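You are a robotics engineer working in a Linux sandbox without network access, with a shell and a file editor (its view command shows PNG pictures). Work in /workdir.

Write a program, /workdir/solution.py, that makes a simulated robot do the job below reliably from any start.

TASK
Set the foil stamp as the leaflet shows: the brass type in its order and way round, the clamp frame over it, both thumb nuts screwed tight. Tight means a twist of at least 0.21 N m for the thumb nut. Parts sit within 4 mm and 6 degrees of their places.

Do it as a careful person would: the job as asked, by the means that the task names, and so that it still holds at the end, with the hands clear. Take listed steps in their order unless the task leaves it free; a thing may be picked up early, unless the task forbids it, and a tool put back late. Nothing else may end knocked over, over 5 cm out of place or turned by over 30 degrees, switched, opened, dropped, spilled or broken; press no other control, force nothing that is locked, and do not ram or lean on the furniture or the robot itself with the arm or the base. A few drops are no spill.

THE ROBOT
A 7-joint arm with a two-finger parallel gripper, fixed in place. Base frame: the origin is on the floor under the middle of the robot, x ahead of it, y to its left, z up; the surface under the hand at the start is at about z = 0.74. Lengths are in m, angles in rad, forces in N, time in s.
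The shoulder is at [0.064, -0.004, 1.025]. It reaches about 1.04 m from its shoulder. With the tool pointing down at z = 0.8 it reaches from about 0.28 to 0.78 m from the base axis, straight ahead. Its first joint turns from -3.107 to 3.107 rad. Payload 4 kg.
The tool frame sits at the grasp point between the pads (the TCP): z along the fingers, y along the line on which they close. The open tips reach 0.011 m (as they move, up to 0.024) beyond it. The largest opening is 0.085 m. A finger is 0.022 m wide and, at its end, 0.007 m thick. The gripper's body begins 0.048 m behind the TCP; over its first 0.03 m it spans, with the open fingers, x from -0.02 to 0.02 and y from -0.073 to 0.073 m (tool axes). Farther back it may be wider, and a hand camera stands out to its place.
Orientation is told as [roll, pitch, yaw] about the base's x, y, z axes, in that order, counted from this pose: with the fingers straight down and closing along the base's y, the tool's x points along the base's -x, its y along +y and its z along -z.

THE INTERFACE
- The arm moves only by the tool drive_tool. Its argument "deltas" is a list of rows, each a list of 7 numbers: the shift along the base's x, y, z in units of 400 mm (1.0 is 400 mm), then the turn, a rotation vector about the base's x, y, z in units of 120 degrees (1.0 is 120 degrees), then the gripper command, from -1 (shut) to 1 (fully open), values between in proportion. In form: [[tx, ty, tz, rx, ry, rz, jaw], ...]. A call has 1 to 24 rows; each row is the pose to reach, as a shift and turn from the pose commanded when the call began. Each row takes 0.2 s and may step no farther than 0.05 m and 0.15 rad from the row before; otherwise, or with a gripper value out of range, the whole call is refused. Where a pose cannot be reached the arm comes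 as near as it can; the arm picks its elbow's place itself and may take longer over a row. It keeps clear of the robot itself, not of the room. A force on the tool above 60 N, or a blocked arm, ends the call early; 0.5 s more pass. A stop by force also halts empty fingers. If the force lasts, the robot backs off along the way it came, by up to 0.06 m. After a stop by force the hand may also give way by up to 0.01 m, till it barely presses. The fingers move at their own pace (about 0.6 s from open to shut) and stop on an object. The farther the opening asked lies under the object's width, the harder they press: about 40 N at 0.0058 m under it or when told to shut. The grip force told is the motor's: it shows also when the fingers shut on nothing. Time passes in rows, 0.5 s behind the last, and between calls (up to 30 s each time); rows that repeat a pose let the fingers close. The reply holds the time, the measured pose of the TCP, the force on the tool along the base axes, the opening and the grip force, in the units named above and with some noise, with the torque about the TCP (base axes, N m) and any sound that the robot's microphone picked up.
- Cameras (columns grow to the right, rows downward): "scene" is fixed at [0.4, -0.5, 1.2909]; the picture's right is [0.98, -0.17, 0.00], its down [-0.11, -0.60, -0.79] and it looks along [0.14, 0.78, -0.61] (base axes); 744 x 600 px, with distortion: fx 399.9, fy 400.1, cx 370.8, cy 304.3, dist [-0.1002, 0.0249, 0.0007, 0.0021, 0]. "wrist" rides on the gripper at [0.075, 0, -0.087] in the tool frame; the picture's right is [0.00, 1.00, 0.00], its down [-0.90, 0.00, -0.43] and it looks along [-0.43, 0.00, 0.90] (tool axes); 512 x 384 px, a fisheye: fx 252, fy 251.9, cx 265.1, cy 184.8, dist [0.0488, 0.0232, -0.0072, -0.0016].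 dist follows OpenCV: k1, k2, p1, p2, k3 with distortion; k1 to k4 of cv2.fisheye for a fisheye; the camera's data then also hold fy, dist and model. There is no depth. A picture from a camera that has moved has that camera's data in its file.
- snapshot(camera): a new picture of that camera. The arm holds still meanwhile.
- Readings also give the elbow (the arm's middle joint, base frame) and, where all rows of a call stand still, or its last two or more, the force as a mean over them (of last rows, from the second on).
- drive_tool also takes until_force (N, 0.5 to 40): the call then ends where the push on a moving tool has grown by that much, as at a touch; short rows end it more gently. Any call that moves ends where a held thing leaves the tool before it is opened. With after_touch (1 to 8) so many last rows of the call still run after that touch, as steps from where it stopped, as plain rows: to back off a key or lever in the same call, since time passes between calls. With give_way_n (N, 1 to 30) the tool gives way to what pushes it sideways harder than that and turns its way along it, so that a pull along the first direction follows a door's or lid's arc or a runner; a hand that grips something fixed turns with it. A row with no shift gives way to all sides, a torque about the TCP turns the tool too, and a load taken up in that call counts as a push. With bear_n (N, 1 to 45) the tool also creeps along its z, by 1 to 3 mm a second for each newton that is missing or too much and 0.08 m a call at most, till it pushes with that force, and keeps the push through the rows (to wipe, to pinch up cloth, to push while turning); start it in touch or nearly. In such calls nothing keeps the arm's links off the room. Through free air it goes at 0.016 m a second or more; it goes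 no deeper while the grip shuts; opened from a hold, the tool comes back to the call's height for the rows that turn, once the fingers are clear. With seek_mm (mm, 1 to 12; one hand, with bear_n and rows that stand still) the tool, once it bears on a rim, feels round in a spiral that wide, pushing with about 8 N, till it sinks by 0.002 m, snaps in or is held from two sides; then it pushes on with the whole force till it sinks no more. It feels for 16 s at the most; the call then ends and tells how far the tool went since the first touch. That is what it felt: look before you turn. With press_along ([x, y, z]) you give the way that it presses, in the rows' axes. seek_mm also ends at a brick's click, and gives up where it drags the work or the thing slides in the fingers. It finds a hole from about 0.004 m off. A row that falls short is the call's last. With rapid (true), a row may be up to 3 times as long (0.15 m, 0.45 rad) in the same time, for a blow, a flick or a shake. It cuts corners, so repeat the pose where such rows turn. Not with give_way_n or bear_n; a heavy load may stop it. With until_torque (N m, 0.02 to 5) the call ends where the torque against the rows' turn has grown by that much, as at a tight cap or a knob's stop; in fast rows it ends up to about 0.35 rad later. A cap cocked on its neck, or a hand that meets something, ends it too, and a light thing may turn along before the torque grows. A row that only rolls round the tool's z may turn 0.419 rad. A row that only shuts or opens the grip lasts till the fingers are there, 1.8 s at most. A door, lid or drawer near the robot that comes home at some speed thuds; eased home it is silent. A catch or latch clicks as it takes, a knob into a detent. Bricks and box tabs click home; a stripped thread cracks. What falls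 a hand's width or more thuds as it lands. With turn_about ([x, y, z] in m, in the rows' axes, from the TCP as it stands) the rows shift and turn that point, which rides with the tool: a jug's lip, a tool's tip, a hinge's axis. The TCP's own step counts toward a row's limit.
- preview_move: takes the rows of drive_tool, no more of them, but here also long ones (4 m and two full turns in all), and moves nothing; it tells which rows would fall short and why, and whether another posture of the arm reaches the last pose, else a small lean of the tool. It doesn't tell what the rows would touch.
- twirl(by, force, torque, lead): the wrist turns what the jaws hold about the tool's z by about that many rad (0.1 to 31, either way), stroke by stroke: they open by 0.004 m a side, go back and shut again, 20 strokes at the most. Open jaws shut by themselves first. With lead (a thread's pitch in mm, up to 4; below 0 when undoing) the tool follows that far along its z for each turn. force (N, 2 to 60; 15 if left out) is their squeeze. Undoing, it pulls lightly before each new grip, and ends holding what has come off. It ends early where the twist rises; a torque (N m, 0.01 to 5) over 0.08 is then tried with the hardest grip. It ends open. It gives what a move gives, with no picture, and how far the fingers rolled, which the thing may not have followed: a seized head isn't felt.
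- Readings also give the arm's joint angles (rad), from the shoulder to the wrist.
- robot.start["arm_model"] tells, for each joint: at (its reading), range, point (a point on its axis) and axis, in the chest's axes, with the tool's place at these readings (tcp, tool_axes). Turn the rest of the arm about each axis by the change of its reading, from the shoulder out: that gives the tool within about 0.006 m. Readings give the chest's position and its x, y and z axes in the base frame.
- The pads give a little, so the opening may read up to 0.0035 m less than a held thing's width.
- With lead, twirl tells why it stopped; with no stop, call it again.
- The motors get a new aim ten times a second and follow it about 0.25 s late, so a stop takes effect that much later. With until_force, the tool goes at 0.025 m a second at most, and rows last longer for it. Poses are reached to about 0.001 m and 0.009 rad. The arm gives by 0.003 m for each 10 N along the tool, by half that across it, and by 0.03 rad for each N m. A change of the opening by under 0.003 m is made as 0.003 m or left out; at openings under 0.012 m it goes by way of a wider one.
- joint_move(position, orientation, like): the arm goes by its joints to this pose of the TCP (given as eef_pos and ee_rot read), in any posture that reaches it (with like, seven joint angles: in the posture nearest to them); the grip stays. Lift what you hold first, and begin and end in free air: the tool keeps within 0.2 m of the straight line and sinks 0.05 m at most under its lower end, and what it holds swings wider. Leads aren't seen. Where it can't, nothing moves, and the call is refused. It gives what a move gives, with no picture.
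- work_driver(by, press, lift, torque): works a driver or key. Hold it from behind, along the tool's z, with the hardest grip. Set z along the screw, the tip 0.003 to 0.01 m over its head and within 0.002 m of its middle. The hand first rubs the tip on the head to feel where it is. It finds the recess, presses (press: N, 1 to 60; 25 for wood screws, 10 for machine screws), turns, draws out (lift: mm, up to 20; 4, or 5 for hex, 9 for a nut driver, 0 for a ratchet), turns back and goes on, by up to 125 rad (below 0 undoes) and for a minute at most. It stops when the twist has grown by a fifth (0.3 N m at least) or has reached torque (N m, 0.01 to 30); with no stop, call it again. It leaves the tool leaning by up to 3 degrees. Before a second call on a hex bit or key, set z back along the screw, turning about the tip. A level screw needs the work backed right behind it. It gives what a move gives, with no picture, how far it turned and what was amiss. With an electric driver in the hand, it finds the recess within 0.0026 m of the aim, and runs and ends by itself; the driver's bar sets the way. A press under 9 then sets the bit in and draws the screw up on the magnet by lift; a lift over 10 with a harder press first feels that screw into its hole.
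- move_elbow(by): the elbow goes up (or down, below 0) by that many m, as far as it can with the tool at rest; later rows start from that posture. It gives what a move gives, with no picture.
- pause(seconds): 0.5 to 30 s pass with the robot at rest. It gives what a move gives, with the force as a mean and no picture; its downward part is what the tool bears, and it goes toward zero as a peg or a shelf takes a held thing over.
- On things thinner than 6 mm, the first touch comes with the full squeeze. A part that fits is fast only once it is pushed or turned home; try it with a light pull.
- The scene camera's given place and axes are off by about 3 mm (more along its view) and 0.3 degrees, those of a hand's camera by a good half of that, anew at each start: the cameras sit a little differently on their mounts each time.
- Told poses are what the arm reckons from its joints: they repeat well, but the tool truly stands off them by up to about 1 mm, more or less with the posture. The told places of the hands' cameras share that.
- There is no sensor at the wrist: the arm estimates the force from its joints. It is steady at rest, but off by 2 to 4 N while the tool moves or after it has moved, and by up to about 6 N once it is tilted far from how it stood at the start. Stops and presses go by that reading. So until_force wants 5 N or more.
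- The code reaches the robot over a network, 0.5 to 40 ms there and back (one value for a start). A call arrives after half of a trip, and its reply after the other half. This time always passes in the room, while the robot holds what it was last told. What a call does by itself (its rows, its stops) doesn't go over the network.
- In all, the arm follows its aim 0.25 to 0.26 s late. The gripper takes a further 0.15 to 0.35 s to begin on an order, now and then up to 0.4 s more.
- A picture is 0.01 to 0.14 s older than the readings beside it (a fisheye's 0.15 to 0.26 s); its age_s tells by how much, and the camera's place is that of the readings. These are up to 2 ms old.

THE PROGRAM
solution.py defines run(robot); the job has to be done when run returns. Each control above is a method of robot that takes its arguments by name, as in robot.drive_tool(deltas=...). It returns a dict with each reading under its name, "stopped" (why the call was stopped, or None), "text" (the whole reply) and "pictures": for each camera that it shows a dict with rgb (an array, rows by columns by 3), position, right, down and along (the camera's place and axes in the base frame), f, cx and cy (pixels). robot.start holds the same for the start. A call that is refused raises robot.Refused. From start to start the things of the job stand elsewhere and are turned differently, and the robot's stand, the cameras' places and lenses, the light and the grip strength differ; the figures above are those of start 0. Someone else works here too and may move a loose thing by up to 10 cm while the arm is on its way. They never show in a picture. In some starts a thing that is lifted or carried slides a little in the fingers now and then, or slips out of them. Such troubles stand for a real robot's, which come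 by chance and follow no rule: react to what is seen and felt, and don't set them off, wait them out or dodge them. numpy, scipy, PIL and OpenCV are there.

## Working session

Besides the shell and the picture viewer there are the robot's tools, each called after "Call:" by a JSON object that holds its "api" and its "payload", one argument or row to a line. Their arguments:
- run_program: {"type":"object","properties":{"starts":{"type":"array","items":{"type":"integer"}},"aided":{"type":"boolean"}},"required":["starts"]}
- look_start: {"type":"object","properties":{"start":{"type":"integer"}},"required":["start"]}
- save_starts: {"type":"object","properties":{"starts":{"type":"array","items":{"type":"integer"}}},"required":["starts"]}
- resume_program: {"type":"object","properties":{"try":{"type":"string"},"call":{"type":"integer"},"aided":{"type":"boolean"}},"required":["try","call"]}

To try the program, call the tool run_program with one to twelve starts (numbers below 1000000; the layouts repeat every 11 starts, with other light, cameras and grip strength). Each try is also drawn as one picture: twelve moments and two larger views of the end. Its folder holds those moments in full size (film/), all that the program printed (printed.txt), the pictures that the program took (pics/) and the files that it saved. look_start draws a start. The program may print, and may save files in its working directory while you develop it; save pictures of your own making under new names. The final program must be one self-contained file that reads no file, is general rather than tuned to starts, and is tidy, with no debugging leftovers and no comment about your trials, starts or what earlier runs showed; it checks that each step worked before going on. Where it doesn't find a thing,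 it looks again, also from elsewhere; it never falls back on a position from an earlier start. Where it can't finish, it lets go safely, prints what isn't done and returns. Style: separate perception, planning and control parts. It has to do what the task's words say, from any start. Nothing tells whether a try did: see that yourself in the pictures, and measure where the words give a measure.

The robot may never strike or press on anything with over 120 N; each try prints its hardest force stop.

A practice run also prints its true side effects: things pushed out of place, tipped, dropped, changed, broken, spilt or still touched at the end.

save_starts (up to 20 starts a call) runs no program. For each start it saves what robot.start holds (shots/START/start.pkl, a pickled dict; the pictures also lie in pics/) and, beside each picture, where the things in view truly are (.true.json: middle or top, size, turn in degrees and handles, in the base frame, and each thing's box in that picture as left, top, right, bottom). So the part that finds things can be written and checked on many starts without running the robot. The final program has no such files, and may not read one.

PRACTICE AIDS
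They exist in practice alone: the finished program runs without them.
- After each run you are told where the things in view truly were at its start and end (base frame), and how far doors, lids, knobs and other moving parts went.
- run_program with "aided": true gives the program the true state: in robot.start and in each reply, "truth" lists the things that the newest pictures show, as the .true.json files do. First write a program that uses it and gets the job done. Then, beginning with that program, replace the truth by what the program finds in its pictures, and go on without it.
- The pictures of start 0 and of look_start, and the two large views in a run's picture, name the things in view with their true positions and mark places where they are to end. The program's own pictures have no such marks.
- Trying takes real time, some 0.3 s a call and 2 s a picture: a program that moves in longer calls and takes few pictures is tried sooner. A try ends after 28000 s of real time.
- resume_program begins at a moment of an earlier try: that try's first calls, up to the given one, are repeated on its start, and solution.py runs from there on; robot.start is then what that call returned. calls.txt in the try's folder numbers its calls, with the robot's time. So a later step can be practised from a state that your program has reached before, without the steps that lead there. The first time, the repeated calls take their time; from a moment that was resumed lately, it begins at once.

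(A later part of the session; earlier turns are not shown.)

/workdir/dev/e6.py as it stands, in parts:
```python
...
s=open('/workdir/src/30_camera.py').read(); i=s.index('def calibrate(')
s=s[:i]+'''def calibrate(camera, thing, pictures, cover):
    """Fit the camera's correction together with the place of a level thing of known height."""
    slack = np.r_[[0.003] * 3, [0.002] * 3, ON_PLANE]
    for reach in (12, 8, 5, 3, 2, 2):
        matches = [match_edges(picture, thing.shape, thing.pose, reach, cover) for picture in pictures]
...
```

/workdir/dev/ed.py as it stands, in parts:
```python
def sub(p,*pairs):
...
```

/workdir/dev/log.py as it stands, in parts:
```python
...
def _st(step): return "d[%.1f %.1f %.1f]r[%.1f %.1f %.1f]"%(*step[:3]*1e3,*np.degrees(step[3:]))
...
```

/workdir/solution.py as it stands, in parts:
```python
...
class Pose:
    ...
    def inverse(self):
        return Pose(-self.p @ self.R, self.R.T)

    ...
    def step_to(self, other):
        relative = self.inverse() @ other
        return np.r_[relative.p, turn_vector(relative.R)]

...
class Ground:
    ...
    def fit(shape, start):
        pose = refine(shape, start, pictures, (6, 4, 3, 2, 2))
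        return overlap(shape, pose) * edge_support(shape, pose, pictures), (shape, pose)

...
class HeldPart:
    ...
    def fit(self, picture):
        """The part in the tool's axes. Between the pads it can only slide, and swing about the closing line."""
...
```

```bash
cd /workdir && cat src/50_planning.py src/70_control.py
```

```text
# ======================================================================================================
# Planning
# ======================================================================================================

TRAVEL_Z = 0.83
HOVER = 0.038
MOST_LEAN = 0.96
PLAY = 0.012


def tool_rotation(yaw, pitch=0.0, lean=(0, 0, 0)):
    return turn(lean) @ turn(Z * yaw) @ turn(Y * pitch) @ TOOL_DOWN


# Rounds of tool poses from which the camera sees the whole work area.
SURVEYS = [[Pose((x, y, z), tool_rotation(quarters * np.pi / 2, pitch)) for y, quarters in stops]
           for x, z, pitch, stops in ((0.52, 0.98, 0.2, ((0.36, -1), (0.12, -1), (0.12, 1), (-0.12, 1), (-0.36, 1))),
                                      (0.58, 0.98, 0.0, ((0.30, 2), (0.10, 2), (-0.10, 2), (-0.30, 2))),
                                      (0.42, 0.95, 0.3, ((0.30, 1), (0.0, 1), (0.0, -1), (-0.30, -1))))]


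class Kinematics:
    """The arm with its elbow straight above the line from shoulder to wrist."""

    def __init__(self, start):
        model, chest = start["arm_model"], np.array(start["chest position"])
        points = np.array(model["point"]) + chest
        self.shoulder = np.r_[points[0, :2], points[1, 2]]
        self.upper, self.fore = norm(points[3] - points[1]), norm(points[5] - points[3])
        self.hand = norm(model["tcp"] + chest - points[5])

    def posture(self, tool):
        along = tool.R[:, 2]
        wrist = tool.p - self.hand * along - self.shoulder
        azimuth = np.arctan2(wrist[1], wrist[0])
        elbow = np.arccos(np.clip((wrist @ wrist - self.upper ** 2 - self.fore ** 2) / (2 * self.upper * self.fore), -1, 1))
        lift = angle_between(wrist, Z) - np.arctan2(self.fore * np.sin(elbow), self.upper + self.fore * np.cos(elbow))
        elbow_axis = heading(azimuth + np.pi / 2)
        forearm = turn(elbow_axis * (lift + elbow)) @ Z
        wrist_axis = unit(np.cross(forearm, along))
        return np.array([azimuth, lift, 0, elbow, angle_about(-forearm, elbow_axis, wrist_axis),
                         angle_between(forearm, along), angle_about(-along, -wrist_axis, tool.R[:, 1])])

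    def ease(self, tool):
        """How far the joints stay from their limits and from stretched postures; below zero is out of reach."""
        _, _, _, elbow, twist, bend, roll = self.posture(tool)
        return min(elbow - 0.3, 2.47 - elbow, 2.2 - abs(twist), bend - 0.1, 1.92 - bend, 2.7 - abs(roll))

    def outward(self, point):
        return unit((point - self.shoulder) * (1, 1, 0))

    def home(self, point):
        """An easy pose high above the table, on the way to a point."""
        outward = self.outward(point)
        return Pose((*(self.shoulder + 0.5 * outward)[:2], 0.9), tool_rotation(np.arctan2(outward[1], outward[0]) + np.pi))

    def swing(self, start, joints, end, stride):
        """Poses from one to another in a straight line, turning the way round that the last joint can go."""
        ends = []
        for tool, angles in ((start, joints), (end, self.posture(end))):
            level = Pose(tool.p, tool.R @ TOOL_DOWN)
            roll = angles[6] + np.pi + self.posture(tool)[0]
            ends.append(np.r_[tool.p, turn_onto(Z, level.R[:, 2]), roll + wrap(level.yaw - roll)])
        change = ends[1] - ends[0]
        rows = int(max(norm(change[:3]) / stride, (norm(change[3:6]) + abs(change[6])) / 0.125)) + 1
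        return [Pose(v[:3], turn(v[3:6]) @ turn(Z * v[6]) @ TOOL_DOWN) for v in np.linspace(*ends, rows + 1)[1:]]


def straight(start, end, stride):
    """Poses from one to another in a straight line with the shortest turn."""
    step = start.step_to(end)
    rows = int(max(norm(step[:3]) / stride, norm(step[3:]) / 0.125)) + 1
    return [start.stepped(step * (i + 1) / rows) for i in range(rows)]


def viewpoint(mount, target, distance, yaw, pitch=0.0, lean=(0, 0, 0)):
    """The tool pose from which the camera looks straight at a point."""
    rotation = tool_rotation(yaw, pitch, lean)
    return Pose(target - rotation @ mount(Z * distance), rotation)


@dataclass
class Grasp:
    """The tool's pose in the axes of the thing it holds, the width between the pads, and the opening before."""
    hold: Pose
    width: float
    opening: float

    def taken(self, thing, miss):
        """The thing once the fingers have closed, `miss` off the aim. They centre it between them."""
        hold = self.hold @ Pose(miss * (1, 0, 1))
        if thing.shape is NUT:
            hold = flat_pose(Z * 0, angle_about(Z, hold.R[:, 1], Y)) @ hold
        return HeldPart(thing, hold, self.width)


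def make_grasp(tip, closing, along, width, play=PLAY):
    """A grasp with the finger tips at `tip` and the fingers pointing `along`."""
    return Grasp(Pose(tip - along * tip_reach(width), np.c_[np.cross(closing, along), closing, along]), width, width + play)


@cache
def hand_points(opening):
    return np.vstack([box_edge_points(one, 0.007) for one in hand_boxes(opening)])


def hand_gap(tool, opening, thing):
    """The distance between the hand and a thing."""
    boxes, points = hand_boxes(opening), thing.pose.local(tool(hand_points(opening)))
    points = points[(np.abs(points - thing.shape.centre) < thing.shape.size / 2 + 0.02).all(axis=1)]
    hull = tool.local(thing.pose(thing.shape.hull))
    return min(box_distance(points, thing.shape.boxes).min(initial=0.02),
               box_distance(hull[norm(hull) < 0.17], boxes).min(initial=0.02))


def frame_grasps(y, width):
    """Grasps across the frame, or across one of its side bars. The roomiest one takes hold deepest."""
    choices = ((0, -0.002, 0.014), (0, 0.002, 0.011), (0.025, 0.002, 0.008), (-0.025, 0.002, 0.008))
    return [make_grasp(np.array([x, y, z]), side * Y, -Z, width, play) for side in (1, -1) for x, z, play in choices]


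def bar_grasps():
    """Grasps of the frame with one finger in its window."""
    bar = (FRAME_SIZE[1] - WINDOW_WIDTH) / 2
    return [grasp for side in (1, -1) for grasp in frame_grasps(side * (WINDOW_WIDTH + bar) / 2, bar)]


@cache
def direct_grasps(name):
    """The grasps with which a part can go straight to its place."""
    if name == "frame":
        return frame_grasps(0, FRAME_SIZE[1])
    if name == "nut":
        return [make_grasp(Z * 0.003, heading(TAU * i / 12), -Z, 2 * NUT_RADIUS) for i in range(12)]
    if name not in WORD:
        return []
    # The pads stay behind the side of the type that meets its neighbour.
    tip = np.array([min(0, TYPE_WIDTH[name] / 2 - FINGER_HALF_WIDTH - 0.0015), 0, 0.0085])
    return [make_grasp(tip, side * Y, -Z, BODY_LENGTH, play) for side in (1, -1) for play in (PLAY, 0.008)]


@cache
def all_grasps(shape):
    """Grasps of a type or nut from every side that leave the rest of it clear, each with how deep it takes hold."""
    if shape is NUT:
        closings, leans = [(heading(TAU * i / 12), -Z, 2 * NUT_RADIUS, [0]) for i in range(12)], range(-54, 55, 9)
    else:
        axes = ((Y, -Z, BODY_LENGTH, (0.002, 0.004, 0.0065)), (X, -Z, shape.size[0], [0.002]), (Z, X, TYPE_HEIGHT, [0.001]))
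        closings, leans = [(side * axis, *rest) for side in (1, -1) for axis, *rest in axes], range(-180, 180, 9)
    thing, grasps = Thing("", shape, Pose()), []
    for (closing, way, width, raises), lean, depth in itertools.product(closings, leans, (0.005, 0.002, -0.001)):
        along = turn(closing * np.radians(lean)) @ way
        for raised in raises:
            grasp = make_grasp(shape.centre + along * depth + Z * raised, closing, along, width)
            if all(hand_gap(back_off(grasp.hold, back), width + 0.004, thing) > 0.0012 for back in (0, 0.01, 0.02)):
                grasps.append((depth, grasp))
                break
    return grasps


def back_off(tool, distance):
    return tool.shifted(-distance * tool.R[:, 2])


def nearest_way_round(pose, like):
    """A pose of a thing that looks alike turned half round, the way round that takes the least turning."""
    return pose if pose.R[:, 0] @ like.R[:, 0] > 0 else pose.stepped(HALF_TURN)


def lean_of(tool):
    return angle_between(tool.R[:, 2], -Z)


def setting_down(grasp, lie):
    """The held thing's rotation when it is let go in a lie. It is left tipped a little if the hand has to lean far."""
    way = turn_onto(turn(lie) @ grasp.hold.R[:, 2], -Z)
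    tipped = np.clip(norm(way) - 0.65, 0, 0.3)
    return turn(unit(way) * tipped) @ turn(lie) if norm(way) - tipped < MOST_LEAN else None


@cache
def onward_grasps(shape, stage):
    """The grasps that take a lying type one turn nearer to standing."""
    return [grasp for depth, grasp in all_grasps(shape)
            if depth > 0 and any(setting_down(grasp, lie) is not None for lie in LIES[stage - 1])]


class Planner:
    """Chooses viewpoints, grasps and resting places that the arm reaches without touching anything else."""

    def __init__(self, kinematics, camera, scene):
        self.kinematics, self.camera, self.scene = kinematics, camera, scene

    def ease(self, tool):
        """The arm's ease at a pose and on the way to it."""
        hover = back_off(tool, HOVER)
        return min(self.kinematics.ease(pose.shifted(Z * lift)) for pose in (tool, hover)
                   for lift in (0, max(0, TRAVEL_Z - pose.p[2])))

    def clearance(self, tool, opening, skip=None):
        """The hand's distance from the table, the leaflet that leans behind the mat, and all things but one."""
        points = tool(hand_points(opening))
        x, y, z = self.scene.mat.pose.local(points).T
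        leaflet = np.maximum((MAT_SIZE[1] / 2 + 0.008 - y) * 0.82 + (z + MAT_SIZE[2]) * 0.57, np.abs(x) - 0.29)
        near = [thing for thing in self.scene.things
                if thing is not skip and norm(thing.centre - tool.p) < 0.15 + norm(thing.shape.size) / 2]
        return min([points[:, 2].min() - TABLE_Z, leaflet.min()] + [hand_gap(tool, opening, thing) for thing in near])

    def view(self, point, roll, distance):
        """A pose for a close picture of a point, with the hand rolled about so far from the outward direction."""
        outward = self.kinematics.outward(point)
        for spin, far, lean in itertools.product((0, 0.4, -0.4, 0.8, -0.8), (0, 0.04), (0, 0.12, -0.12, 0.24, 0.36, 0.48)):
            tool = viewpoint(self.camera.mount, point, distance + far, np.arctan2(outward[1], outward[0]) + roll + spin,
                             lean=lean * np.cross(outward, Z))
            if self.ease(tool) > 0.08 and self.clearance(tool, MAX_OPENING) > 0.012:
                return tool
        return None

    def views(self, point, distance, skew, joints):
        """Poses for close pictures of a point from three sides, the nearest first."""
        rolls = np.array([0.5, 1.0, 1.5]) * np.pi + skew
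        tools = [self.view(point, roll, distance) for roll in (rolls if joints[6] < 0 else rolls[::-1])]
        return [tool for tool in tools if tool is not None]

    def holder_views(self):
        """Poses that show the holder from all sides, to calibrate the camera."""
        holder = self.scene.holder.pose
        outward = self.kinematics.outward(holder.p)
        stations = ((-1, 0, 0, 0.06), (-1, 0.3, -0.05, -0.04), (2, 0, -0.04, 0), (1, 0.3, -0.05, 0.04), (1, 0, 0, -0.06),
                    (0.4, -0.4, -0.04, 0))
        around = flat_pose(holder.p + Z * 0.01, np.arctan2(*(holder.R[1::-1, 1] * np.sign(holder.R[:, 1] @ outward))))
        tools = [viewpoint(self.camera.mount, around((x, y, 0)), 0.16, around.yaw + quarters * np.pi / 2, pitch)
                 for quarters, pitch, x, y in stations]
        return [tool for tool in tools if self.ease(tool) > 0.05]

    def row_views(self):
        """Poses that show the row of types from both ends."""
        holder = self.scene.holder.pose
        return [viewpoint(self.camera.mount, holder((x, 0, 0.02)), 0.17, holder.yaw + (x < 0) * np.pi) for x in (-0.01, 0.01)]

    def entry(self, letter):
        """Where on the holder a type is lowered in, clear of its neighbour."""
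        edge = min([POCKET_LENGTH / 2] + [part.pose.p[0] - TYPE_WIDTH[part.name] / 2 for part in self.scene.fitted])
        if letter == WORD[-1]:
            return Pose(((edge - POCKET_LENGTH / 2) / 2, 0, POCKET_FLOOR))
        return Pose((min(edge - TYPE_WIDTH[letter] / 2, type_place(letter).p[0]) - 0.0015, 0, POCKET_FLOOR))

    def can_place(self, tool, held):
        return self.ease(tool) > 0 and self.clearance(tool, held.width) > 0.0008

    def frame_place(self, held):
        """Where the frame is let go: where it or the finger tips meet the holder."""
        overhang = max(0, -held.hold(Z * tip_reach(held.width))[2])
        return self.scene.holder.pose.inverse() @ nearest_way_round(
            self.scene.holder.pose @ Pose(Z * (HOLDER_SIZE[2] + overhang)), held.thing.pose)

    def nut_place(self, stud, held):
        """Where a nut meets the thread, with the camera over the row."""
        return flat_pose((stud, 0, NUT_START), 0 if held.hold.R[0, 0] * stud < 0 else np.pi)

    def nut_grip(self, stud):
        """The tool's pose for turning the nut on a stud."""
        holder, nut = self.scene.holder.pose, self.scene.nut_on(stud).pose
        return Pose(holder(nut(Z * (0.003 + tip_reach(2 * NUT_RADIUS)))), tool_rotation(holder.yaw))

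    def nut_regrip(self, stud, tool):
        """The tool upright and at the right height again after a turn, which has centred it on the nut."""
        return Pose((*tool.p[:2], self.nut_grip(stud).p[2]), tool_rotation(Pose(R=tool.R @ TOOL_DOWN).yaw))

    def spare_place(self, held, near):
        """Where to put down a held part: the frame on its rests, a small part upright on the mat if possible."""
        if held.thing.name == "frame":
            return nearest_way_round(self.scene.frame_home or held.thing.pose, held.thing.pose)
        grasps = [(0, Grasp(held.hold, held.width, held.width + PLAY))]
        _, rest = self.best_rest(held.thing.shape, grasps, near) or (None, held.thing.pose)
        return rest

    def merit(self, grasp, pose, skip):
        """How safely the hand can be at a grasp of a thing at this pose; zero if it cannot."""
        tool = pose @ grasp.hold
        ease = self.ease(tool) if lean_of(tool) < MOST_LEAN else 0
        if ease <= 0:
            return 0
        clear = min(self.clearance(tool, grasp.opening, skip), self.clearance(back_off(tool, 0.02), grasp.opening, skip))
        if clear < 0.0018 or self.clearance(tool, grasp.width, skip) < 0.0005:
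            return 0
        return min(clear / 0.005, 1) + min(ease / 0.4, 1) + 30 * (grasp.opening - grasp.width)

    def best_grasp(self, thing, grasps):
        merit, grasp = best_of((self.merit(grasp, thing.pose, thing), grasp) for grasp in grasps)
        return grasp if merit > 0 else None

    def direct_grasp(self, thing):
        return self.best_grasp(thing, direct_grasps(thing.name))

    def free_spots(self, near, skip):
        """Places on the mat with room round them and within easy reach, the best first."""
        spots = plane_grid(self.scene.mat.pose, MAT_SIZE[0] / 2 - 0.04, MAT_SIZE[1] / 2 - 0.04, 0.02).reshape(-1, 3)
        room = np.min([box_distance(thing.pose.local(spots + Z * 0.006), thing.shape.boxes)
                       for thing in self.scene.things[1:] if thing is not skip], axis=0)
        reach = norm((spots - self.kinematics.shoulder)[:, :2])
        cost = 8 * np.maximum(0.06 - room, 0) + 3 * np.maximum(reach - 0.56, 0) + 0.4 * norm(spots - near)
        return [spots[i] for i in np.argsort(cost) if room[i] > 0.034]

    def rest_merit(self, shape, grasp, rest, lying, stage, skip):
        """How safely a thing can be let go at `rest` and, if it then does not stand, be taken up again from `lying`."""
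        merit = self.merit(grasp, rest, skip)
        if merit > 0 and stage:
            return min(merit, max(self.merit(onward, lying, skip) for onward in onward_grasps(shape, stage)))
        return merit

    def best_rest(self, shape, scored_grasps, near, skip=None):
        """One of the grasps and a free place that leave a thing upright or, failing that, nearest to it."""
        spots, yaws = self.free_spots(near, skip)[:12:3], [turn(Z * TAU * i / 12) for i in range(12)]
        for stage, lies in enumerate(LIES[:1] if shape is NUT else LIES):
            ways = [(score - lean_of(Pose(R=turn(lie) @ grasp.hold.R)) ** 2, grasp, lie)
                    for score, grasp in scored_grasps for lie in lies if setting_down(grasp, lie) is not None]
            for (_, grasp, lie), spot in itertools.product(sorted(ways, key=lambda way: -way[0])[:16], spots):
                rests = [[resting(shape, yaw @ rotation, spot, MAT_Z) for rotation in (setting_down(grasp, lie), turn(lie))]
                         for yaw in yaws]
                merit, rest = best_of((self.rest_merit(shape, grasp, *pair, stage, skip), pair[0]) for pair in rests)
                if merit > 0:
                    return grasp, rest
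        return None

    def restaging(self, thing):
        """A grasp of a loose part and a better place for it."""
        if thing.name == "frame":
            grasp = self.direct_grasp(thing) or self.best_grasp(thing, bar_grasps())
            return grasp and (grasp, self.spare_place(grasp.taken(thing, Z * 0), thing.centre))
        picks = []
        for depth, grasp in all_grasps(thing.shape):
            merit = self.merit(grasp, thing.pose, thing)
            if merit > 0:
                picks.append((merit + 150 * depth - lean_of(thing.pose @ grasp.hold) ** 2, grasp))
        return self.best_rest(thing.shape, picks, thing.centre, thing)


# ======================================================================================================
# Control
# ======================================================================================================

class Mishap(Exception):
    """A step did not go as planned."""


class Arm:
    """Moves of the arm and the gripper. Every move starts from the measured pose."""

    def __init__(self, robot):
        self.robot, self.reading = robot, robot.start
        self.kinematics, self.camera = Kinematics(robot.start), HandCamera()
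        self.opening = MAX_OPENING
        self.camera.picture(robot.start["pictures"]["wrist"], self.pose, self.gap)

    @property
    def pose(self):
        return Pose(self.reading["eef_pos"], Rotation.from_euler("xyz", self.reading["ee_rot"]).as_matrix() @ TOOL_DOWN)

    @property
    def gap(self):
        return self.reading["finger_gap"]

    @property
    def joints(self):
        return self.reading["joint angles"]

    def call(self, control, **arguments):
        try:
            return getattr(self.robot, control)(**arguments)
        except self.robot.Refused as refusal:
            raise Mishap(f"{control} was refused: {refusal}") from refusal

    def picture(self):
        """A picture lags behind the readings, so the arm comes to rest first."""
        self.reading = self.call("pause", seconds=0.5)
        return self.camera.picture(self.call("snapshot", camera="wrist")["pictures"]["wrist"], self.pose, self.gap)

    def drive(self, path, **options):
        """Run through the poses, a row each. Tells whether it went on to the end without a stop."""
        origin, jaw = self.pose, 2 * min(self.opening / MAX_OPENING, 1) - 1
        for first in range(0, len(path), 16):
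            part = path[first:first + 16]
            rows = [[*(pose.p - origin.p) / 0.4, *turn_vector(pose.R @ origin.R.T) / np.radians(120), jaw] for pose in part]
            self.reading = self.call("drive_tool", deltas=np.array(rows).tolist(), **options)
            if self.reading["stopped"]:
                return False
            origin = part[-1]
            if norm(self.pose.p - origin.p) > 0.015:
                break
        return True

    def line(self, target, stride=0.02, **options):
        return self.drive(straight(self.pose, target, stride), **options)

    def shift(self, shift, stride=0.02, **options):
        return self.line(self.pose.shifted(shift), stride, **options)

    def set_opening(self, opening):
        self.opening = opening
        self.drive([self.pose])

    def is_at(self, target):
        step = self.pose.step_to(target)
        return norm(step[:3]) < 0.004 and norm(step[3:]) < 0.04

    def rise(self, height=TRAVEL_Z):
        self.shift(Z * max(height - self.pose.p[2], 0))

    def unfold(self, target):
        """By the joints to a pose high above the table, into the posture with the elbow up."""
        self.rise(target.p[2] - 0.04)
        angles = Rotation.from_matrix(target.R @ TOOL_DOWN).as_euler("xyz")
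        self.reading = self.call("joint_move", position=target.p.tolist(), orientation=angles.tolist(),
                                 like=self.kinematics.posture(target).tolist())

    def travel(self, target, stride=0.04):
        """Up to a safe height, across, and down to the target."""
        for again in (False, True):
            if again:
                self.unfold(self.kinematics.home(target.p))
            start = self.pose
            height = max(start.p[2], target.p[2], TRAVEL_Z)
            above_start, above_target = (pose.shifted(Z * (height - pose.p[2])) for pose in (start, target))
            across = self.kinematics.swing(above_start, self.joints, above_target, stride)
            if not self.drive(straight(start, above_start, 0.03) + across + straight(above_target, target, 0.03)):
                raise Mishap(f"the arm was stopped on its way ({self.reading['stopped']})")
            if abs(self.joints[2]) > 0.6:
                self.reading = self.call("move_elbow", by=0.1)
            if self.is_at(target):
                return
        raise Mishap("the arm does not reach a pose")

    def settle(self, target, back, tolerance=0.0003):
        """Close in on a pose, each time from the same side, so that the joints' friction acts alike."""
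        for _ in range(4):
            if not self.drive([target.shifted(back)] * 2 + [target.shifted(back / 2), target, target]):
                raise Mishap(f"the arm was stopped while lining up ({self.reading['stopped']})")
            step = target.step_to(self.pose)
            if norm(step[:2]) < tolerance and abs(step[5]) < 0.003:
                break

    def lower(self, target, force=6):
        """Down to a pose and a little beyond, until it touches. Tells how far above the pose it came to rest."""
        if self.pose.p[2] < target.p[2] + 0.009 or self.line(target.shifted(Z * 0.007), until_force=force):
            self.line(target.shifted(-Z * 0.004), 0.002, until_force=force)
        return self.pose.p[2] - target.p[2]

    def twirl(self, angle, torque, squeeze=60):
        """Turn a nut clockwise with the fingers. Tells how far they rolled and whether the twist was reached."""
        self.reading = self.call("twirl", by=angle, force=squeeze, torque=torque, lead=1000 * THREAD_PITCH)
        self.opening = self.gap
        return self.reading["fingers rolled"], "twist" in (self.reading["stopped"] or "")
```

```bash
cd /workdir && cat src/80_job.py; cat dev/log.py dev/chaos.py dev/build.sh dev/ed.py
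```

```text
# ======================================================================================================
# The job
# ======================================================================================================

MOST_MISHAPS = 16
TRIAL_OFFSETS = [Z * 0] + [0.0013 * heading(TAU * i / 8) for i in (4, 0, 2, 6, 1, 5, 3, 7)]


class Job:
    """Always does the next thing that is missing, so that after a mishap it can look again and carry on."""

    def __init__(self, robot):
        self.arm = Arm(robot)
        self.scene = Scene()
        self.planner = Planner(self.arm.kinematics, self.arm.camera, self.scene)
        self.surveys = itertools.cycle(SURVEYS)
        self.held = None
        self.open_studs = [STUD_X, -STUD_X]

    def missing(self):
        """What is still to do, in order, as pairs of a description and the step that does it."""
        steps = [] if self.scene.holder.sure else [("the holder is not found", self.find_holder)]
        steps += [(f"type {letter} is not set", partial(self.set_type, letter)) for letter in self.scene.unset_letters]
        steps += [] if self.scene.has("frame") else [("the clamp frame is not on", self.set_frame)]
        return steps + [("a thumb nut is not tight", partial(self.set_nut, stud)) for stud in self.open_studs]

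    def run(self):
        mishaps = 0
        while self.missing() and mishaps < MOST_MISHAPS:
            try:
                self.free_hand()
                self.missing()[0][1]()
            except Mishap as mishap:
                mishaps += 1
                print(f"Trouble: {mishap}.")
        for last_step in (self.free_hand, self.free_hand, partial(self.arm.rise, 0.95)):
            with suppress(Mishap):
                last_step()
        for description, _ in self.missing():
            print(f"Not done: {description}.")
        if not self.missing():
            print("The stamp is set and both thumb nuts are tight.")

    # ---- Looking -------------------------------------------------------------------------------------

    def pictures_from(self, tools):
        pictures = []
        for tool in tools:
            self.arm.travel(tool)
            pictures.append(self.arm.picture())
        return pictures

    def look_at(self, point, distance=0.15, skew=0.0):
        return self.pictures_from(self.planner.views(point, distance, skew, self.arm.joints))

    def survey(self):
        """Pictures of the whole table, each time from other places."""
        tools = next(self.surveys)
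        self.arm.opening = MAX_OPENING
        self.arm.unfold(tools[0])
        return self.pictures_from(tools)

    def find_holder(self):
        """Find mat and holder, calibrate the camera on them, and note what lies about."""
        overview = self.survey()
        if not self.scene.find_fixtures(overview):
            raise Mishap("the mat or the holder is not to be seen")
        close = self.pictures_from(self.planner.holder_views())
        if not self.scene.calibrate(self.arm.camera, close):
            raise Mishap("the holder does not look as expected")
        self.scene.find_frame(overview + close)
        self.scene.update(overview + close)

    def search(self):
        self.scene.loose.clear()
        pictures = self.survey()
        self.scene.find_frame(pictures)
        self.scene.update(pictures)

    def examine(self, thing):
        """Take close pictures of a loose part, and fit it and its neighbours to them."""
        self.arm.opening = MAX_OPENING
        self.scene.inspect(thing, self.look_at(thing.centre, 0.2 if thing.name == "frame" else 0.15,
                                               0.4 * np.sin(2 * thing.looks)))

    # ---- Taking up and putting down ------------------------------------------------------------------

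    def clear_holder(self):
        """Take off what lies loose on the holder."""
        for _ in range(24):
            thing = self.scene.in_the_way()
            if thing is None:
                return
            self.restage(thing)
        raise Mishap("a part lies in the way on the holder")

    def fetch(self, name):
        """Take up a part, held so that it can go straight to its place."""
        for _ in range(16):
            self.clear_holder()
            thing = self.scene.likeliest(name)
            if thing is None:
                self.search()
            elif not thing.sure:
                self.examine(thing)
            else:
                grasp = self.planner.direct_grasp(thing) if thing.name == name else None
                if grasp is None:
                    self.restage(thing)
                elif self.pick(thing, grasp):
                    return
        raise Mishap(f"the part '{name}' was not found or not taken up")

    def pick(self, thing, grasp):
        """Check from just above that the part still lies there, grip it and lift it."""
        arm = self.arm
        arm.opening = grasp.opening
        arm.travel(back_off(thing.pose @ grasp.hold, HOVER))
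        if not self.scene.confirm(thing, arm.picture()) or not self.planner.merit(grasp, thing.pose, thing):
            return False
        tool = thing.pose @ grasp.hold
        arm.line(back_off(tool, 0.028))
        arm.line(tool, until_force=8)
        thing.sure, thing.looks = False, 0
        if norm(arm.pose.p - tool.p) > 0.0025:
            arm.line(back_off(tool, HOVER))
            raise Mishap("the fingers touched something on their way to a part")
        arm.set_opening(0)
        if abs(arm.gap - grasp.width) > 0.003:
            arm.set_opening(grasp.opening)
            arm.line(back_off(tool, HOVER))
            raise Mishap("the fingers did not close on the part as expected")
        self.scene.loose.remove(thing)
        self.held = grasp.taken(thing, tool.local(arm.pose.p))
        self.look_in_hand()
        arm.shift(Z * 0.012, 0.006)
        self.check_grip()
        return True

    def check_grip(self):
        if abs(self.arm.gap - self.held.width) > 0.004:
            raise Mishap("the part has left the fingers")

    def look_in_hand(self):
        """Update how the part sits in the fingers. Returns the picture and the part as it is now."""
        self.check_grip()
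        picture = self.arm.picture()
        part = self.held.update(picture)
        if part is None:
            raise Mishap("the part does not show in the fingers as expected")
        return picture, part

    def drop_claim(self, pose):
        """Count the held part as loose again, at this pose, until a picture tells more."""
        thing, self.held = self.held.thing, None
        thing.pose = pose
        self.scene.loose.append(thing)
        return thing

    def let_go(self, play=0.008):
        opening = self.held.width + play
        thing = self.drop_claim(self.arm.pose @ self.held.hold.inverse())
        self.arm.set_opening(opening)
        self.arm.line(back_off(self.arm.pose, 0.032), 0.012)
        return thing

    def put_down(self, rest):
        self.arm.travel((rest @ self.held.hold).shifted(Z * 0.02), 0.03)
        with suppress(Mishap):
            self.look_in_hand()
        self.check_grip()
        self.arm.lower(rest @ self.held.hold)
        self.let_go(PLAY)

    def restage(self, thing):
        """Move a part to a free place on the mat, upright if possible, or move a neighbour that is in the way."""
        for one in [thing] + self.scene.neighbours(thing):
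            if not one.sure:
                return self.examine(one)
            plan = self.planner.restaging(one)
            if plan is not None:
                grasp, rest = plan
                return self.put_down(rest) if self.pick(one, grasp) else None
        thing.sure = False
        raise Mishap("there is no safe way to grip a part")

    def free_hand(self):
        """After a mishap: put down what is still held, or note where it was lost."""
        if self.held is None:
            return
        self.arm.set_opening(0)
        if abs(self.arm.gap - self.held.width) < 0.008:
            self.held.width = self.arm.gap
            self.put_down(self.planner.spare_place(self.held, self.arm.pose.p))
        else:
            self.drop_claim(resting(self.held.thing.shape, self.held.thing.pose.R, self.arm.pose.p, MAT_Z))
            self.arm.rise()

    # ---- Fitting the parts ---------------------------------------------------------------------------

    def tool_for(self, place):
        """The tool's pose when the held part is at a place on the holder."""
        return self.scene.holder.pose @ place @ self.held.hold

    def sight_holder(self):
        """One picture tells how the part sits in the fingers and where the holder is."""
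        picture, part = self.look_in_hand()
        if not self.scene.track_holder([picture], [part]):
            raise Mishap("the holder is not where it was")

    def line_up(self, place, height):
        self.arm.settle(self.tool_for(place).shifted(Z * height), self.scene.holder.pose.R @ (-0.004, 0, 0.006))

    def sink(self, place, height, tolerance):
        """Lower the held part from this height into its place. If it lands on a rim, lift it and try close by."""
        for offset in TRIAL_OFFSETS:
            spot = place @ Pose(offset)
            self.line_up(spot, height)
            if self.arm.lower(self.tool_for(spot)) > tolerance:
                # It also stops short if it has slid down in the fingers.
                self.look_in_hand()
            self.check_grip()
            short = self.arm.pose.p[2] - self.tool_for(spot).p[2]
            if short <= tolerance:
                return
            self.arm.shift(Z * max(height - short, 0.003), 0.006)
        self.arm.rise()
        raise Mishap(f"the part '{self.held.thing.name}' does not go into its place")

    def set_type(self, letter):
        arm, scene = self.arm, self.scene
        self.fetch(letter)
        entry, place = self.planner.entry(letter), type_place(letter)
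        arm.travel(self.tool_for(entry).shifted(Z * 0.028), 0.03)
        for height in (0.026, 0.007):
            self.sight_holder()
            if not self.planner.can_place(self.tool_for(entry), self.held):
                raise Mishap("the type has slid too far in the fingers")
            if height > 0.02:
                self.line_up(entry, height)
                if not arm.line(self.tool_for(entry).shifted(Z * 0.008), 0.004, until_force=6):
                    raise Mishap("the type touched something above the holder")
        self.sink(entry, 0.007, 0.0025)
        if letter != WORD[-1]:
            arm.shift(Z * 0.0015)
            arm.shift(scene.holder.pose.R @ (place.p - entry.p + 0.0015 * X), 0.001, until_force=5)
        thing = self.let_go()
        scene.add_fitted(thing, place)
        self.verify([arm.picture()], scene.fitted[-1:])

    def set_frame(self):
        arm, scene = self.arm, self.scene
        self.clear_holder()
        self.verify(self.pictures_from(self.planner.row_views()), scene.fitted)
        self.fetch("frame")
        place = self.planner.frame_place(self.held)
        arm.travel(self.tool_for(place.shifted((0, -0.055, 0.026))), 0.02)
        self.sight_holder()
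        arm.travel(self.tool_for(place).shifted(Z * 0.026), 0.02)
        self.look_in_hand()
        self.sink(self.planner.frame_place(self.held), 0.021, 0.004)
        scene.add_fitted(self.let_go(), flat_pose(Z * HOLDER_SIZE[2], place.yaw))
        self.verify(self.pictures_from(self.planner.row_views()), scene.fitted[-1:])

    def set_nut(self, stud):
        arm, scene = self.arm, self.scene
        if scene.nut_on(stud) is None:
            self.fetch("nut")
            place = self.planner.nut_place(stud, self.held)
            arm.travel(self.tool_for(place).shifted(Z * 0.022), 0.03)
            self.sight_holder()
            self.sink(place, 0.008, 0.002)
            scene.add_fitted(self.drop_claim(scene.holder.pose @ place), place)
        else:
            arm.opening = 2 * NUT_RADIUS + 0.014
            grip = self.planner.nut_grip(stud)
            arm.travel(grip.shifted(Z * HOVER))
            arm.line(grip, 0.008, until_force=8)
        reached = self.screw_down(stud)
        arm.rise()
        pictures = self.look_at(scene.holder.pose((stud, 0, STUD_TOP)))
        self.verify(pictures, [])
        if not scene.measure_nut(stud, pictures) or not reached:
            self.open_studs.reverse()
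            raise Mishap("the thumb nut is not down tight")
        self.open_studs.remove(stud)

    def screw_down(self, stud):
        """Run the nut down, nip it up with the hardest grip, and tell whether it then stands the twist asked for."""
        arm, nut = self.arm, self.scene.nut_on(stud)
        for _ in range(6):
            rolled, stopped = arm.twirl(13.5 if nut.pose.p[2] > NUT_SEAT else 4, 1.1 * TIGHT_TWIST, squeeze=25)
            nut.pose = Pose((stud, 0, max(NUT_SEAT, nut.pose.p[2] - rolled / TAU * THREAD_PITCH)))
            arm.line(self.planner.nut_regrip(stud, arm.pose), 0.008, until_force=8)
            if stopped or nut.pose.p[2] == NUT_SEAT:
                arm.twirl(1, 2 * TIGHT_TWIST)
                rolled, stopped = arm.twirl(1, 1.1 * TIGHT_TWIST)
                if stopped and rolled < 0.4:
                    return True
        return False

    def verify(self, pictures, parts):
        """Check that fitted parts sit in their places. If one does not, it and all fitted after it count as loose."""
        scene = self.scene
        if not scene.track_holder(pictures):
            raise Mishap("the holder is not where it was")
        for part in parts:
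            if not scene.measure_fitted(part, pictures):
                if not scene.measure_fitted(part, self.look_at(scene.holder.pose(part.centre), 0.17)):
                    scene.take_back(scene.fitted[scene.fitted.index(part):])
                    raise Mishap(f"the part '{part.name}' does not sit in its place")


def run(robot):
    Job(robot).run()


# ---- development only: recorder and trace ----
import pickle, time as _time, traceback as _tb
np.set_printoptions(suppress=True,precision=2,linewidth=200)
TR=[]; STATE={}
def tr(*a):
    rec=STATE.get('rec'); TR.append(f"[{rec.n if rec else 0} t={rec.t if rec else 0:.0f}] "+' '.join(str(x) for x in a))
def _pack(r):
    r=dict(r); r['pictures']={k:{**v,'rgb':None} for k,v in r.get('pictures',{}).items() if k=='wrist'}
    return r
class Recorder:
    def __init__(s,robot):
        s.robot=robot; s.start=robot.start; s.Refused=robot.Refused; s.log=[('start',{},_pack(robot.start))]; s.n=0; s.t=0; s.truth=robot.start.get('truth')
    def __getattr__(s,name):
        def f(**k):
            try: r=getattr(s.robot,name)(**k)
            except s.robot.Refused as e:
                s.log.append((name,k,str(e))); raise
            s.log.append((name,k,_pack(r) if name=='snapshot' else {**r,'pictures':{}})); s.n+=1; s.t=r.get('time',s.t)
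            if name=='snapshot': s.truth=r.get('truth')
            if r.get('stopped') and 'until_force' not in k and name!='twirl': tr('STOP',name,r['stopped'])
            for key in r:
                if 'sound' in key or 'hear' in key: tr('SOUND',r[key])
            if name in('move_elbow','joint_move') or 'seek_mm' in k: tr(name,'seek' if 'seek_mm' in k else '',r['joint angles'],r['stopped'])
            return r
        return f
def _true(name,pose,shape):
    t=STATE['rec'].truth
    if not t: return ''
    c=pose(shape.centre+(Z*.00135 if name in WORD or name=='brass' else 0)); key={'frame':'frame','nut':'nut','brass':'brass'}.get(name,f'brass {name.lower()} ')
    t=[x for x in t if key in x['name']]
    if not t: return 'notruth'
    t=min(t,key=lambda x:norm(c-x['centre']))
    return f"err{np.round((c-t['centre'])*1e3,1)} yaw{(np.degrees(pose.yaw)-t['yaw']+90)%180-90 if name!='nut' else 0:.1f} tilt{np.degrees(pose.tilt):.0f}/{t['tilt']}"
def _th(t): return f"{t.name}{'' if t.sure else '?'}({t.centre[0]*1e3:.0f},{t.centre[1]*1e3:.0f}{',t%d'%np.degrees(t.pose.tilt) if t.pose.tilt>.01 else ''})"
def _wrap(owner,name,after,before=None):
    g=owner if isinstance(owner,dict) else None
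    f=g[name] if g else getattr(owner,name)
    def w(*a,**k):
        pre=before(*a,**k) if before else None
        try: r=f(*a,**k)
        except Mishap as e:
            if not getattr(e,'seen',0): tr('MISHAP',name,e); e.seen=1
            raise
        if after:
            m=after(r,pre,*a,**k)
            if m: tr(name,m)
        return r
    if g: g[name]=w
    else: setattr(owner,name,w)
def _st(step): return "d[%.1f %.1f %.1f]r[%.1f %.1f %.1f]"%(*step[:3]*1e3,*np.degrees(step[3:]))
_wrap(Job,'find_holder',lambda r,p,j:f"holder {j.scene.holder.pose.p*1e3} {np.degrees(j.scene.holder.pose.yaw):.2f} {j.scene.holder.sure} cam {_st(Pose().step_to(j.arm.camera.correction))} "+' '.join(map(_th,j.scene.loose)))
_wrap(Job,'search',lambda r,p,j:' '.join(map(_th,j.scene.loose)))
_wrap(Job,'examine',lambda r,p,j,t:(f"{p} -> "+' '.join(_th(t)+_true(t.name,t.pose,t.shape) for t in j.scene.frames)) if t.name=='frame' else f"{p} -> {_th(t) if t in j.scene.loose else 'GONE'} {_true(t.name,t.pose,t.shape)}"+('' if t.sure and t in j.scene.loose else ' | '+' '.join(map(_th,j.scene.loose))),lambda j,t:_th(t))
_wrap(Scene,'confirm',lambda r,p,s,t,pic:f"{t.name} {r} {_st(p.step_to(t.pose))} sup {edge_support(t.shape,t.pose,[pic]):.2f} {_true(t.name,t.pose,t.shape)}",lambda s,t,pic:t.pose)
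_wrap(Job,'pick',lambda r,p,j,t,g:f"{t.name} {r} lean {np.degrees(lean_of(j.arm.pose)):.0f} gap {j.arm.gap} grip {j.arm.reading['grasp_force']} q{j.arm.joints}")
_wrap(Job,'look_in_hand',lambda r,p,j:f"{r[1].name} {_st(p.inverse().step_to(j.held.hold.inverse()))} free {_st(j.held.seen.step_to(j.held.fit(r[0])))} bias {_st(j.held.hold.inverse().step_to(j.held.seen))} sup {edge_support(r[1].shape,r[1].pose,[r[0]]):.2f} {_true(r[1].name,r[1].pose,r[1].shape)}",lambda j:j.held.hold)
_wrap(Scene,'track_holder',lambda r,p,s,ps,cover=():f"{r} {_st(p.step_to(s.holder.pose))} sup {edge_support(HOLDER,s.holder.pose,ps,list(cover)+s.loose+s.fitted_things):.2f}",lambda s,*a:s.holder.pose)
_wrap(Arm,'lower',lambda r,p,a,t,**k:f"{r*1e3:.1f} {_st(t.step_to(a.pose))} F{a.reading['force']}")
_wrap(Arm,'twirl',lambda r,p,a,x,t,**k:f"{x} {t:.2f} -> {r} strokes {a.reading['strokes']} z {a.pose.p[2]:.4f} {a.reading['stopped']}")
_wrap(Scene,'measure_fitted',lambda r,p,s,n,ps:f"{n.name} {r} {(n.pose.p-(type_place(n.name).p if n.name in WORD else 0))[:2]*1e3}")
_wrap(Scene,'measure_nut',lambda r,p,s,st,ps:f"{r} {s.nut_on(st).pose.p[2]*1e3 if s.nut_on(st) else None} "+str([(t['foot_top_z'],t['yaw']) for t in STATE['rec'].truth or [] if 'nut' in t['name']]))
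_wrap(Job,'put_down',lambda r,p,j,rest:f"at {rest.p*1e3} tilt {np.degrees(rest.tilt):.0f}")
_wrap(Planner,'can_place',lambda r,p,pl,t,g:None if r else f"ease {pl.ease(t):.2f} "+str([(_th(x),round(hand_gap(t,g.width,x)*1e3,1)) for x in pl.scene.things if hand_gap(t,g.width,x)<.003]))
for _n in ('fetch','restage','set_type','set_frame','set_nut','free_hand','sink','verify','sight_holder'): _wrap(Job,_n,None)
for _n in ('travel','settle','call'): _wrap(Arm,_n,None)
def run(robot):
    rec=STATE['rec']=Recorder(robot); t0=_time.process_time()
    try:
        STATE['job']=job=Job(rec); job.run()
    except Exception:
        tr(_tb.format_exc()); print(_tb.format_exc()[-600:])
    finally:
        tr('cpu',round(_time.process_time()-t0))
        if not STATE.get('replay'):
            open('trace.txt','w').write('\n'.join(TR)+'\n'); pickle.dump(rec.log,open('log.pkl','wb'))

MOST_MISHAPS=10

# ---- development only: drop held parts on purpose to exercise the recovery ----
MOST_MISHAPS=14
CH=dict(frame=.7,other=.22,most=1)
_drive=Arm.drive
def _chaos(a,path,**o):
    j=STATE.get('job')
    if 'rng' not in STATE: STATE['rng']=np.random.default_rng(int(a.robot.start['pictures']['wrist']['cx']*1000)+int(a.robot.start['pictures']['wrist']['f']*10)); STATE['drops']={}
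    r=STATE['rng']
    if j and j.held and a.opening==0 and not o and len(path)>3 and j.scene.holder.covers(path[-1].p,.01) and norm((path[-1].p-a.pose.p)[:2])>.02:
        n=j.held.thing.name; d=STATE['drops']
        if d.get(n,0)<CH['most'] and r.random()<CH.get(n,CH['other']):
            d[n]=d.get(n,0)+1
            k=max(1,len(path)-int(r.integers(0,4)))
            if not _drive(a,path[:k]): return False
            tr('CHAOS drop',n,a.pose.p*1e3)
            a.opening=j.held.width+.014; _drive(a,[a.pose]); _drive(a,[a.pose.shifted(Z*.02)]); a.opening=0; _drive(a,[a.pose])
            a.reading={**a.reading,'stopped':'chaos'}
            return False
    return _drive(a,path,**o)
Arm.drive=_chaos
#!/bin/bash
cd /workdir
python3 - "$@" <<'PY'
import glob,sys
s=''.join(open(f).read() for f in sorted(glob.glob('src/[0-9]*.py')))
s=s.replace('#GLYPHS\n',open('src/glyphs.txt').read())
open('dev/sol.py','w').write(s)
if len(sys.argv)>1:
    extra=''.join(open(f).read() for f in sys.argv[1:] if f!='final')
    open('solution.py','w').write(s+extra)
PY
def sub(p,*pairs):
    p=[f for f in __import__('glob').glob('/workdir/src/*')+__import__('glob').glob('/workdir/dev/*') if f.split('/')[-1].startswith(p)][0]
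    s=open(p).read()
    for a,b in zip(pairs[::2],pairs[1::2]):
        if isinstance(a,tuple):
            assert s.count(a[0])==1,(p,a,s.count(a[0])); i=s.index(a[0]); j=s.index(a[1],i+1); s=s[:i]+b+s[j:]
        else:
            assert s.count(a)==1,(p,a,s.count(a)); s=s.replace(a,b)
    open(p,'w').write(s)
```

```bash
cd /workdir && cat > dev/e9.py <<'EOF'
from ed import sub
sub('log.py', " free {_st(j.held.seen.step_to(j.held.fit(r[0])))} bias {_st(j.held.hold.inverse().step_to(j.held.seen))}", "",
"            try: r=getattr(s.robot,name)(**k)\n", "            if s.n>1400: raise RuntimeError('dev cap on calls')\n            try: r=getattr(s.robot,name)(**k)\n")
EOF
./py dev/e9.py && dev/build.sh final dev/log.py && python3 -c "import ast;ast.parse(open('solution.py').read())" && cat dev/chk.py dev/replay.py dev/dump.py dev/f8.py; ls runs | tail -12
```

```text
import sys,glob,re,os
for d in sorted(glob.glob('runs/%s_*'%sys.argv[1])):
    t=open(d+'/trace.txt').read().split('\n')
    mish=[l for l in t if 'MISHAP' in l]
    print('==',os.path.basename(d),t[-2],'| searches',sum(' search ' in l for l in t),'restage',sum(' put_down ' in l and 'MISHAP' not in l for l in t),'confirmF',sum(bool(re.search(r'confirm \w+ False',l)) for l in t),'hop',sum(bool(re.search(r'lower (\d+\.\d)',l)) and float(re.search(r'lower (\d+\.\d)',l)[1])>2.5 for l in t),'fitF',sum(bool(re.search(r'measure_\w+ (\w+ )?False',l)) for l in t),'trackF',sum('track_holder False' in l for l in t))
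    for l in mish: print('   ',l[:110])
    tw=[re.search(r'twirl 1 0.23 -> \((\S+), (\w+)\)',l) for l in t]
    print('    proof',[(m[1],m[2]) for m in tw if m])
import pickle, cv2, numpy as np, sys, glob, os, types
def load_code(run=None):
    src=open(f'{run}/solution.py').read() if run else open('/workdir/dev/sol.py').read()+open('/workdir/dev/log.py').read()
    m=types.ModuleType('S'); sys.modules['S']=m; exec(compile(src,'S.py','exec'),m.__dict__); m.STATE['replay']=1; return m
class Stop(BaseException): pass
class Fake:
    class Refused(Exception): pass
    def __init__(s,run,until=10**9):
        s.run=run; s.log=pickle.load(open(run+'/log.pkl','rb')); s.i=0; s.until=until
        s.files=sorted(glob.glob(run+'/pics/*_wrist.png'),key=lambda f:int(os.path.basename(f).split('_')[0])); s.k=0; s.start=s.fill(s.log[0][2])
    def fill(s,r):
        if r['pictures']:
            r=dict(r); r['pictures']={'wrist':{**r['pictures']['wrist'],'rgb':cv2.imread(s.files[s.k])[...,::-1]}}; s.k+=1
        return r
    def __getattr__(s,name):
        def f(**k):
            s.i+=1
            if s.i>s.until or s.i>=len(s.log): raise Stop('end')
            n,kk,r=s.log[s.i]
            if n!=name: raise Stop(f'diverged at {s.i}: {name} vs {n}')
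            if isinstance(r,str): raise s.Refused(r)
            return s.fill(r)
        return f
def replay(run,until=10**9,own=True,hook=None):
    """returns module, job; all pictures are in module.PICS by call number"""
    m=load_code(run if own else None); m.PICS={}
    f=m.Arm.picture
    def picture(a):
        p=f(a); m.PICS[m.STATE['rec'].n]=p; return p
    m.Arm.picture=picture
    if hook: hook(m)
    try: m.run(Fake(run,until))
    except Stop as e: m.tr(e)
    return m,m.STATE['job']
"""survey and calibration pictures of runs -> /tmp/surveys.pkl (plain data)"""
import os,pickle,glob,cv2,sys,numpy as np
from sol import *
def pictures(run,upto=10**9):
    log=pickle.load(open(run+'/log.pkl','rb')); files=sorted(glob.glob(run+'/pics/*_wrist.png'),key=lambda f:int(os.path.basename(f).split('_')[0])); cam=HandCamera(); out={}; k=0; n=0; prev=None; tr={}
    for name,kw,r in log:
        if isinstance(r,str): continue
        if r['pictures']:
            rd=r if name=='start' else prev
            tool=Pose(rd["eef_pos"], Rotation.from_euler("xyz", rd["ee_rot"]).as_matrix() @ TOOL_DOWN)
            if n<=upto: out[n]=cam.picture({**r['pictures']['wrist'],'rgb':cv2.imread(files[k])[...,::-1]},tool,rd['finger_gap']); tr[n]=r.get('truth')
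            k+=1
        prev=r; n+=1
    return cam,out,tr
from dump import *
import time
np.set_printoptions(suppress=True,precision=1,linewidth=200)
for run in sorted(glob.glob('runs/01[456]_*')):
    cam,ps,tr=pictures(run,45); ps=[ps[k] for k in sorted(ps)][1:12]
    t=[x for k in tr for x in tr[k] or [] if 'frame' in x['name']][0]['centre']
    sc=Scene(); t0=time.time(); a=sc.find_fixtures(ps[:5]); b=sc.calibrate(cam,ps[5:]); t1=time.time(); sc.find_frame(ps); f=sc.frames[0]
    print(run,a,b,f.sure,(f.centre-t)*1e3,np.degrees([f.pose.yaw,f.pose.tilt]),'%.2f %.2f'%(edge_support(FRAME,f.pose,ps),frame_contrast(f.pose,ps)),round(t1-t0,1),round(time.time()-t1,1))
# frame examined later, and confirm pictures
for run,ns in (('016_start1',(362,370)),('015_start8',(396,404)),('015_start4',(456,464))):
    cam,ps,tr=pictures('runs/'+run,ns[1]); first=[ps[k] for k in sorted(ps)][1:12]; sc=Scene(); sc.find_fixtures(first[:5]); sc.calibrate(cam,first[5:])
    q=[ps[k] for k in ps if k>=ns[0]]; t=[x for x in tr[ns[1]] or [] if 'frame' in x['name']][0]['centre']
    f=find_frame(q); print(run,len(q),f and (f.sure,(f.centre-t)*1e3,np.degrees([f.pose.yaw,f.pose.tilt]),edge_support(FRAME,f.pose,q),frame_contrast(f.pose,q)))
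import re
for run in sorted(glob.glob('runs/01[456]_*')):
    ns=[int(m) for m in re.findall(r'\[(\d+) t=\d+\] confirm frame',open(run+'/trace.txt').read())]
    if not ns: continue
    cam,ps,tr=pictures(run,ns[0]); first=[ps[k] for k in sorted(ps)][1:12]; sc=Scene(); sc.find_fixtures(first[:5]); sc.calibrate(cam,first[5:]); sc.find_frame(first); f=sc.frames[0]
    print(run,sc.confirm(f,ps[ns[0]]),'%.2f %.2f'%(edge_support(FRAME,f.pose,[ps[ns[0]]]),frame_contrast(f.pose,[ps[ns[0]]])))
019_start126
019_start127
019_start128
019_start129
020_start133
020_start134
020_start138
020_start139
020_start141
020_start142
020_start144
020_start145
```

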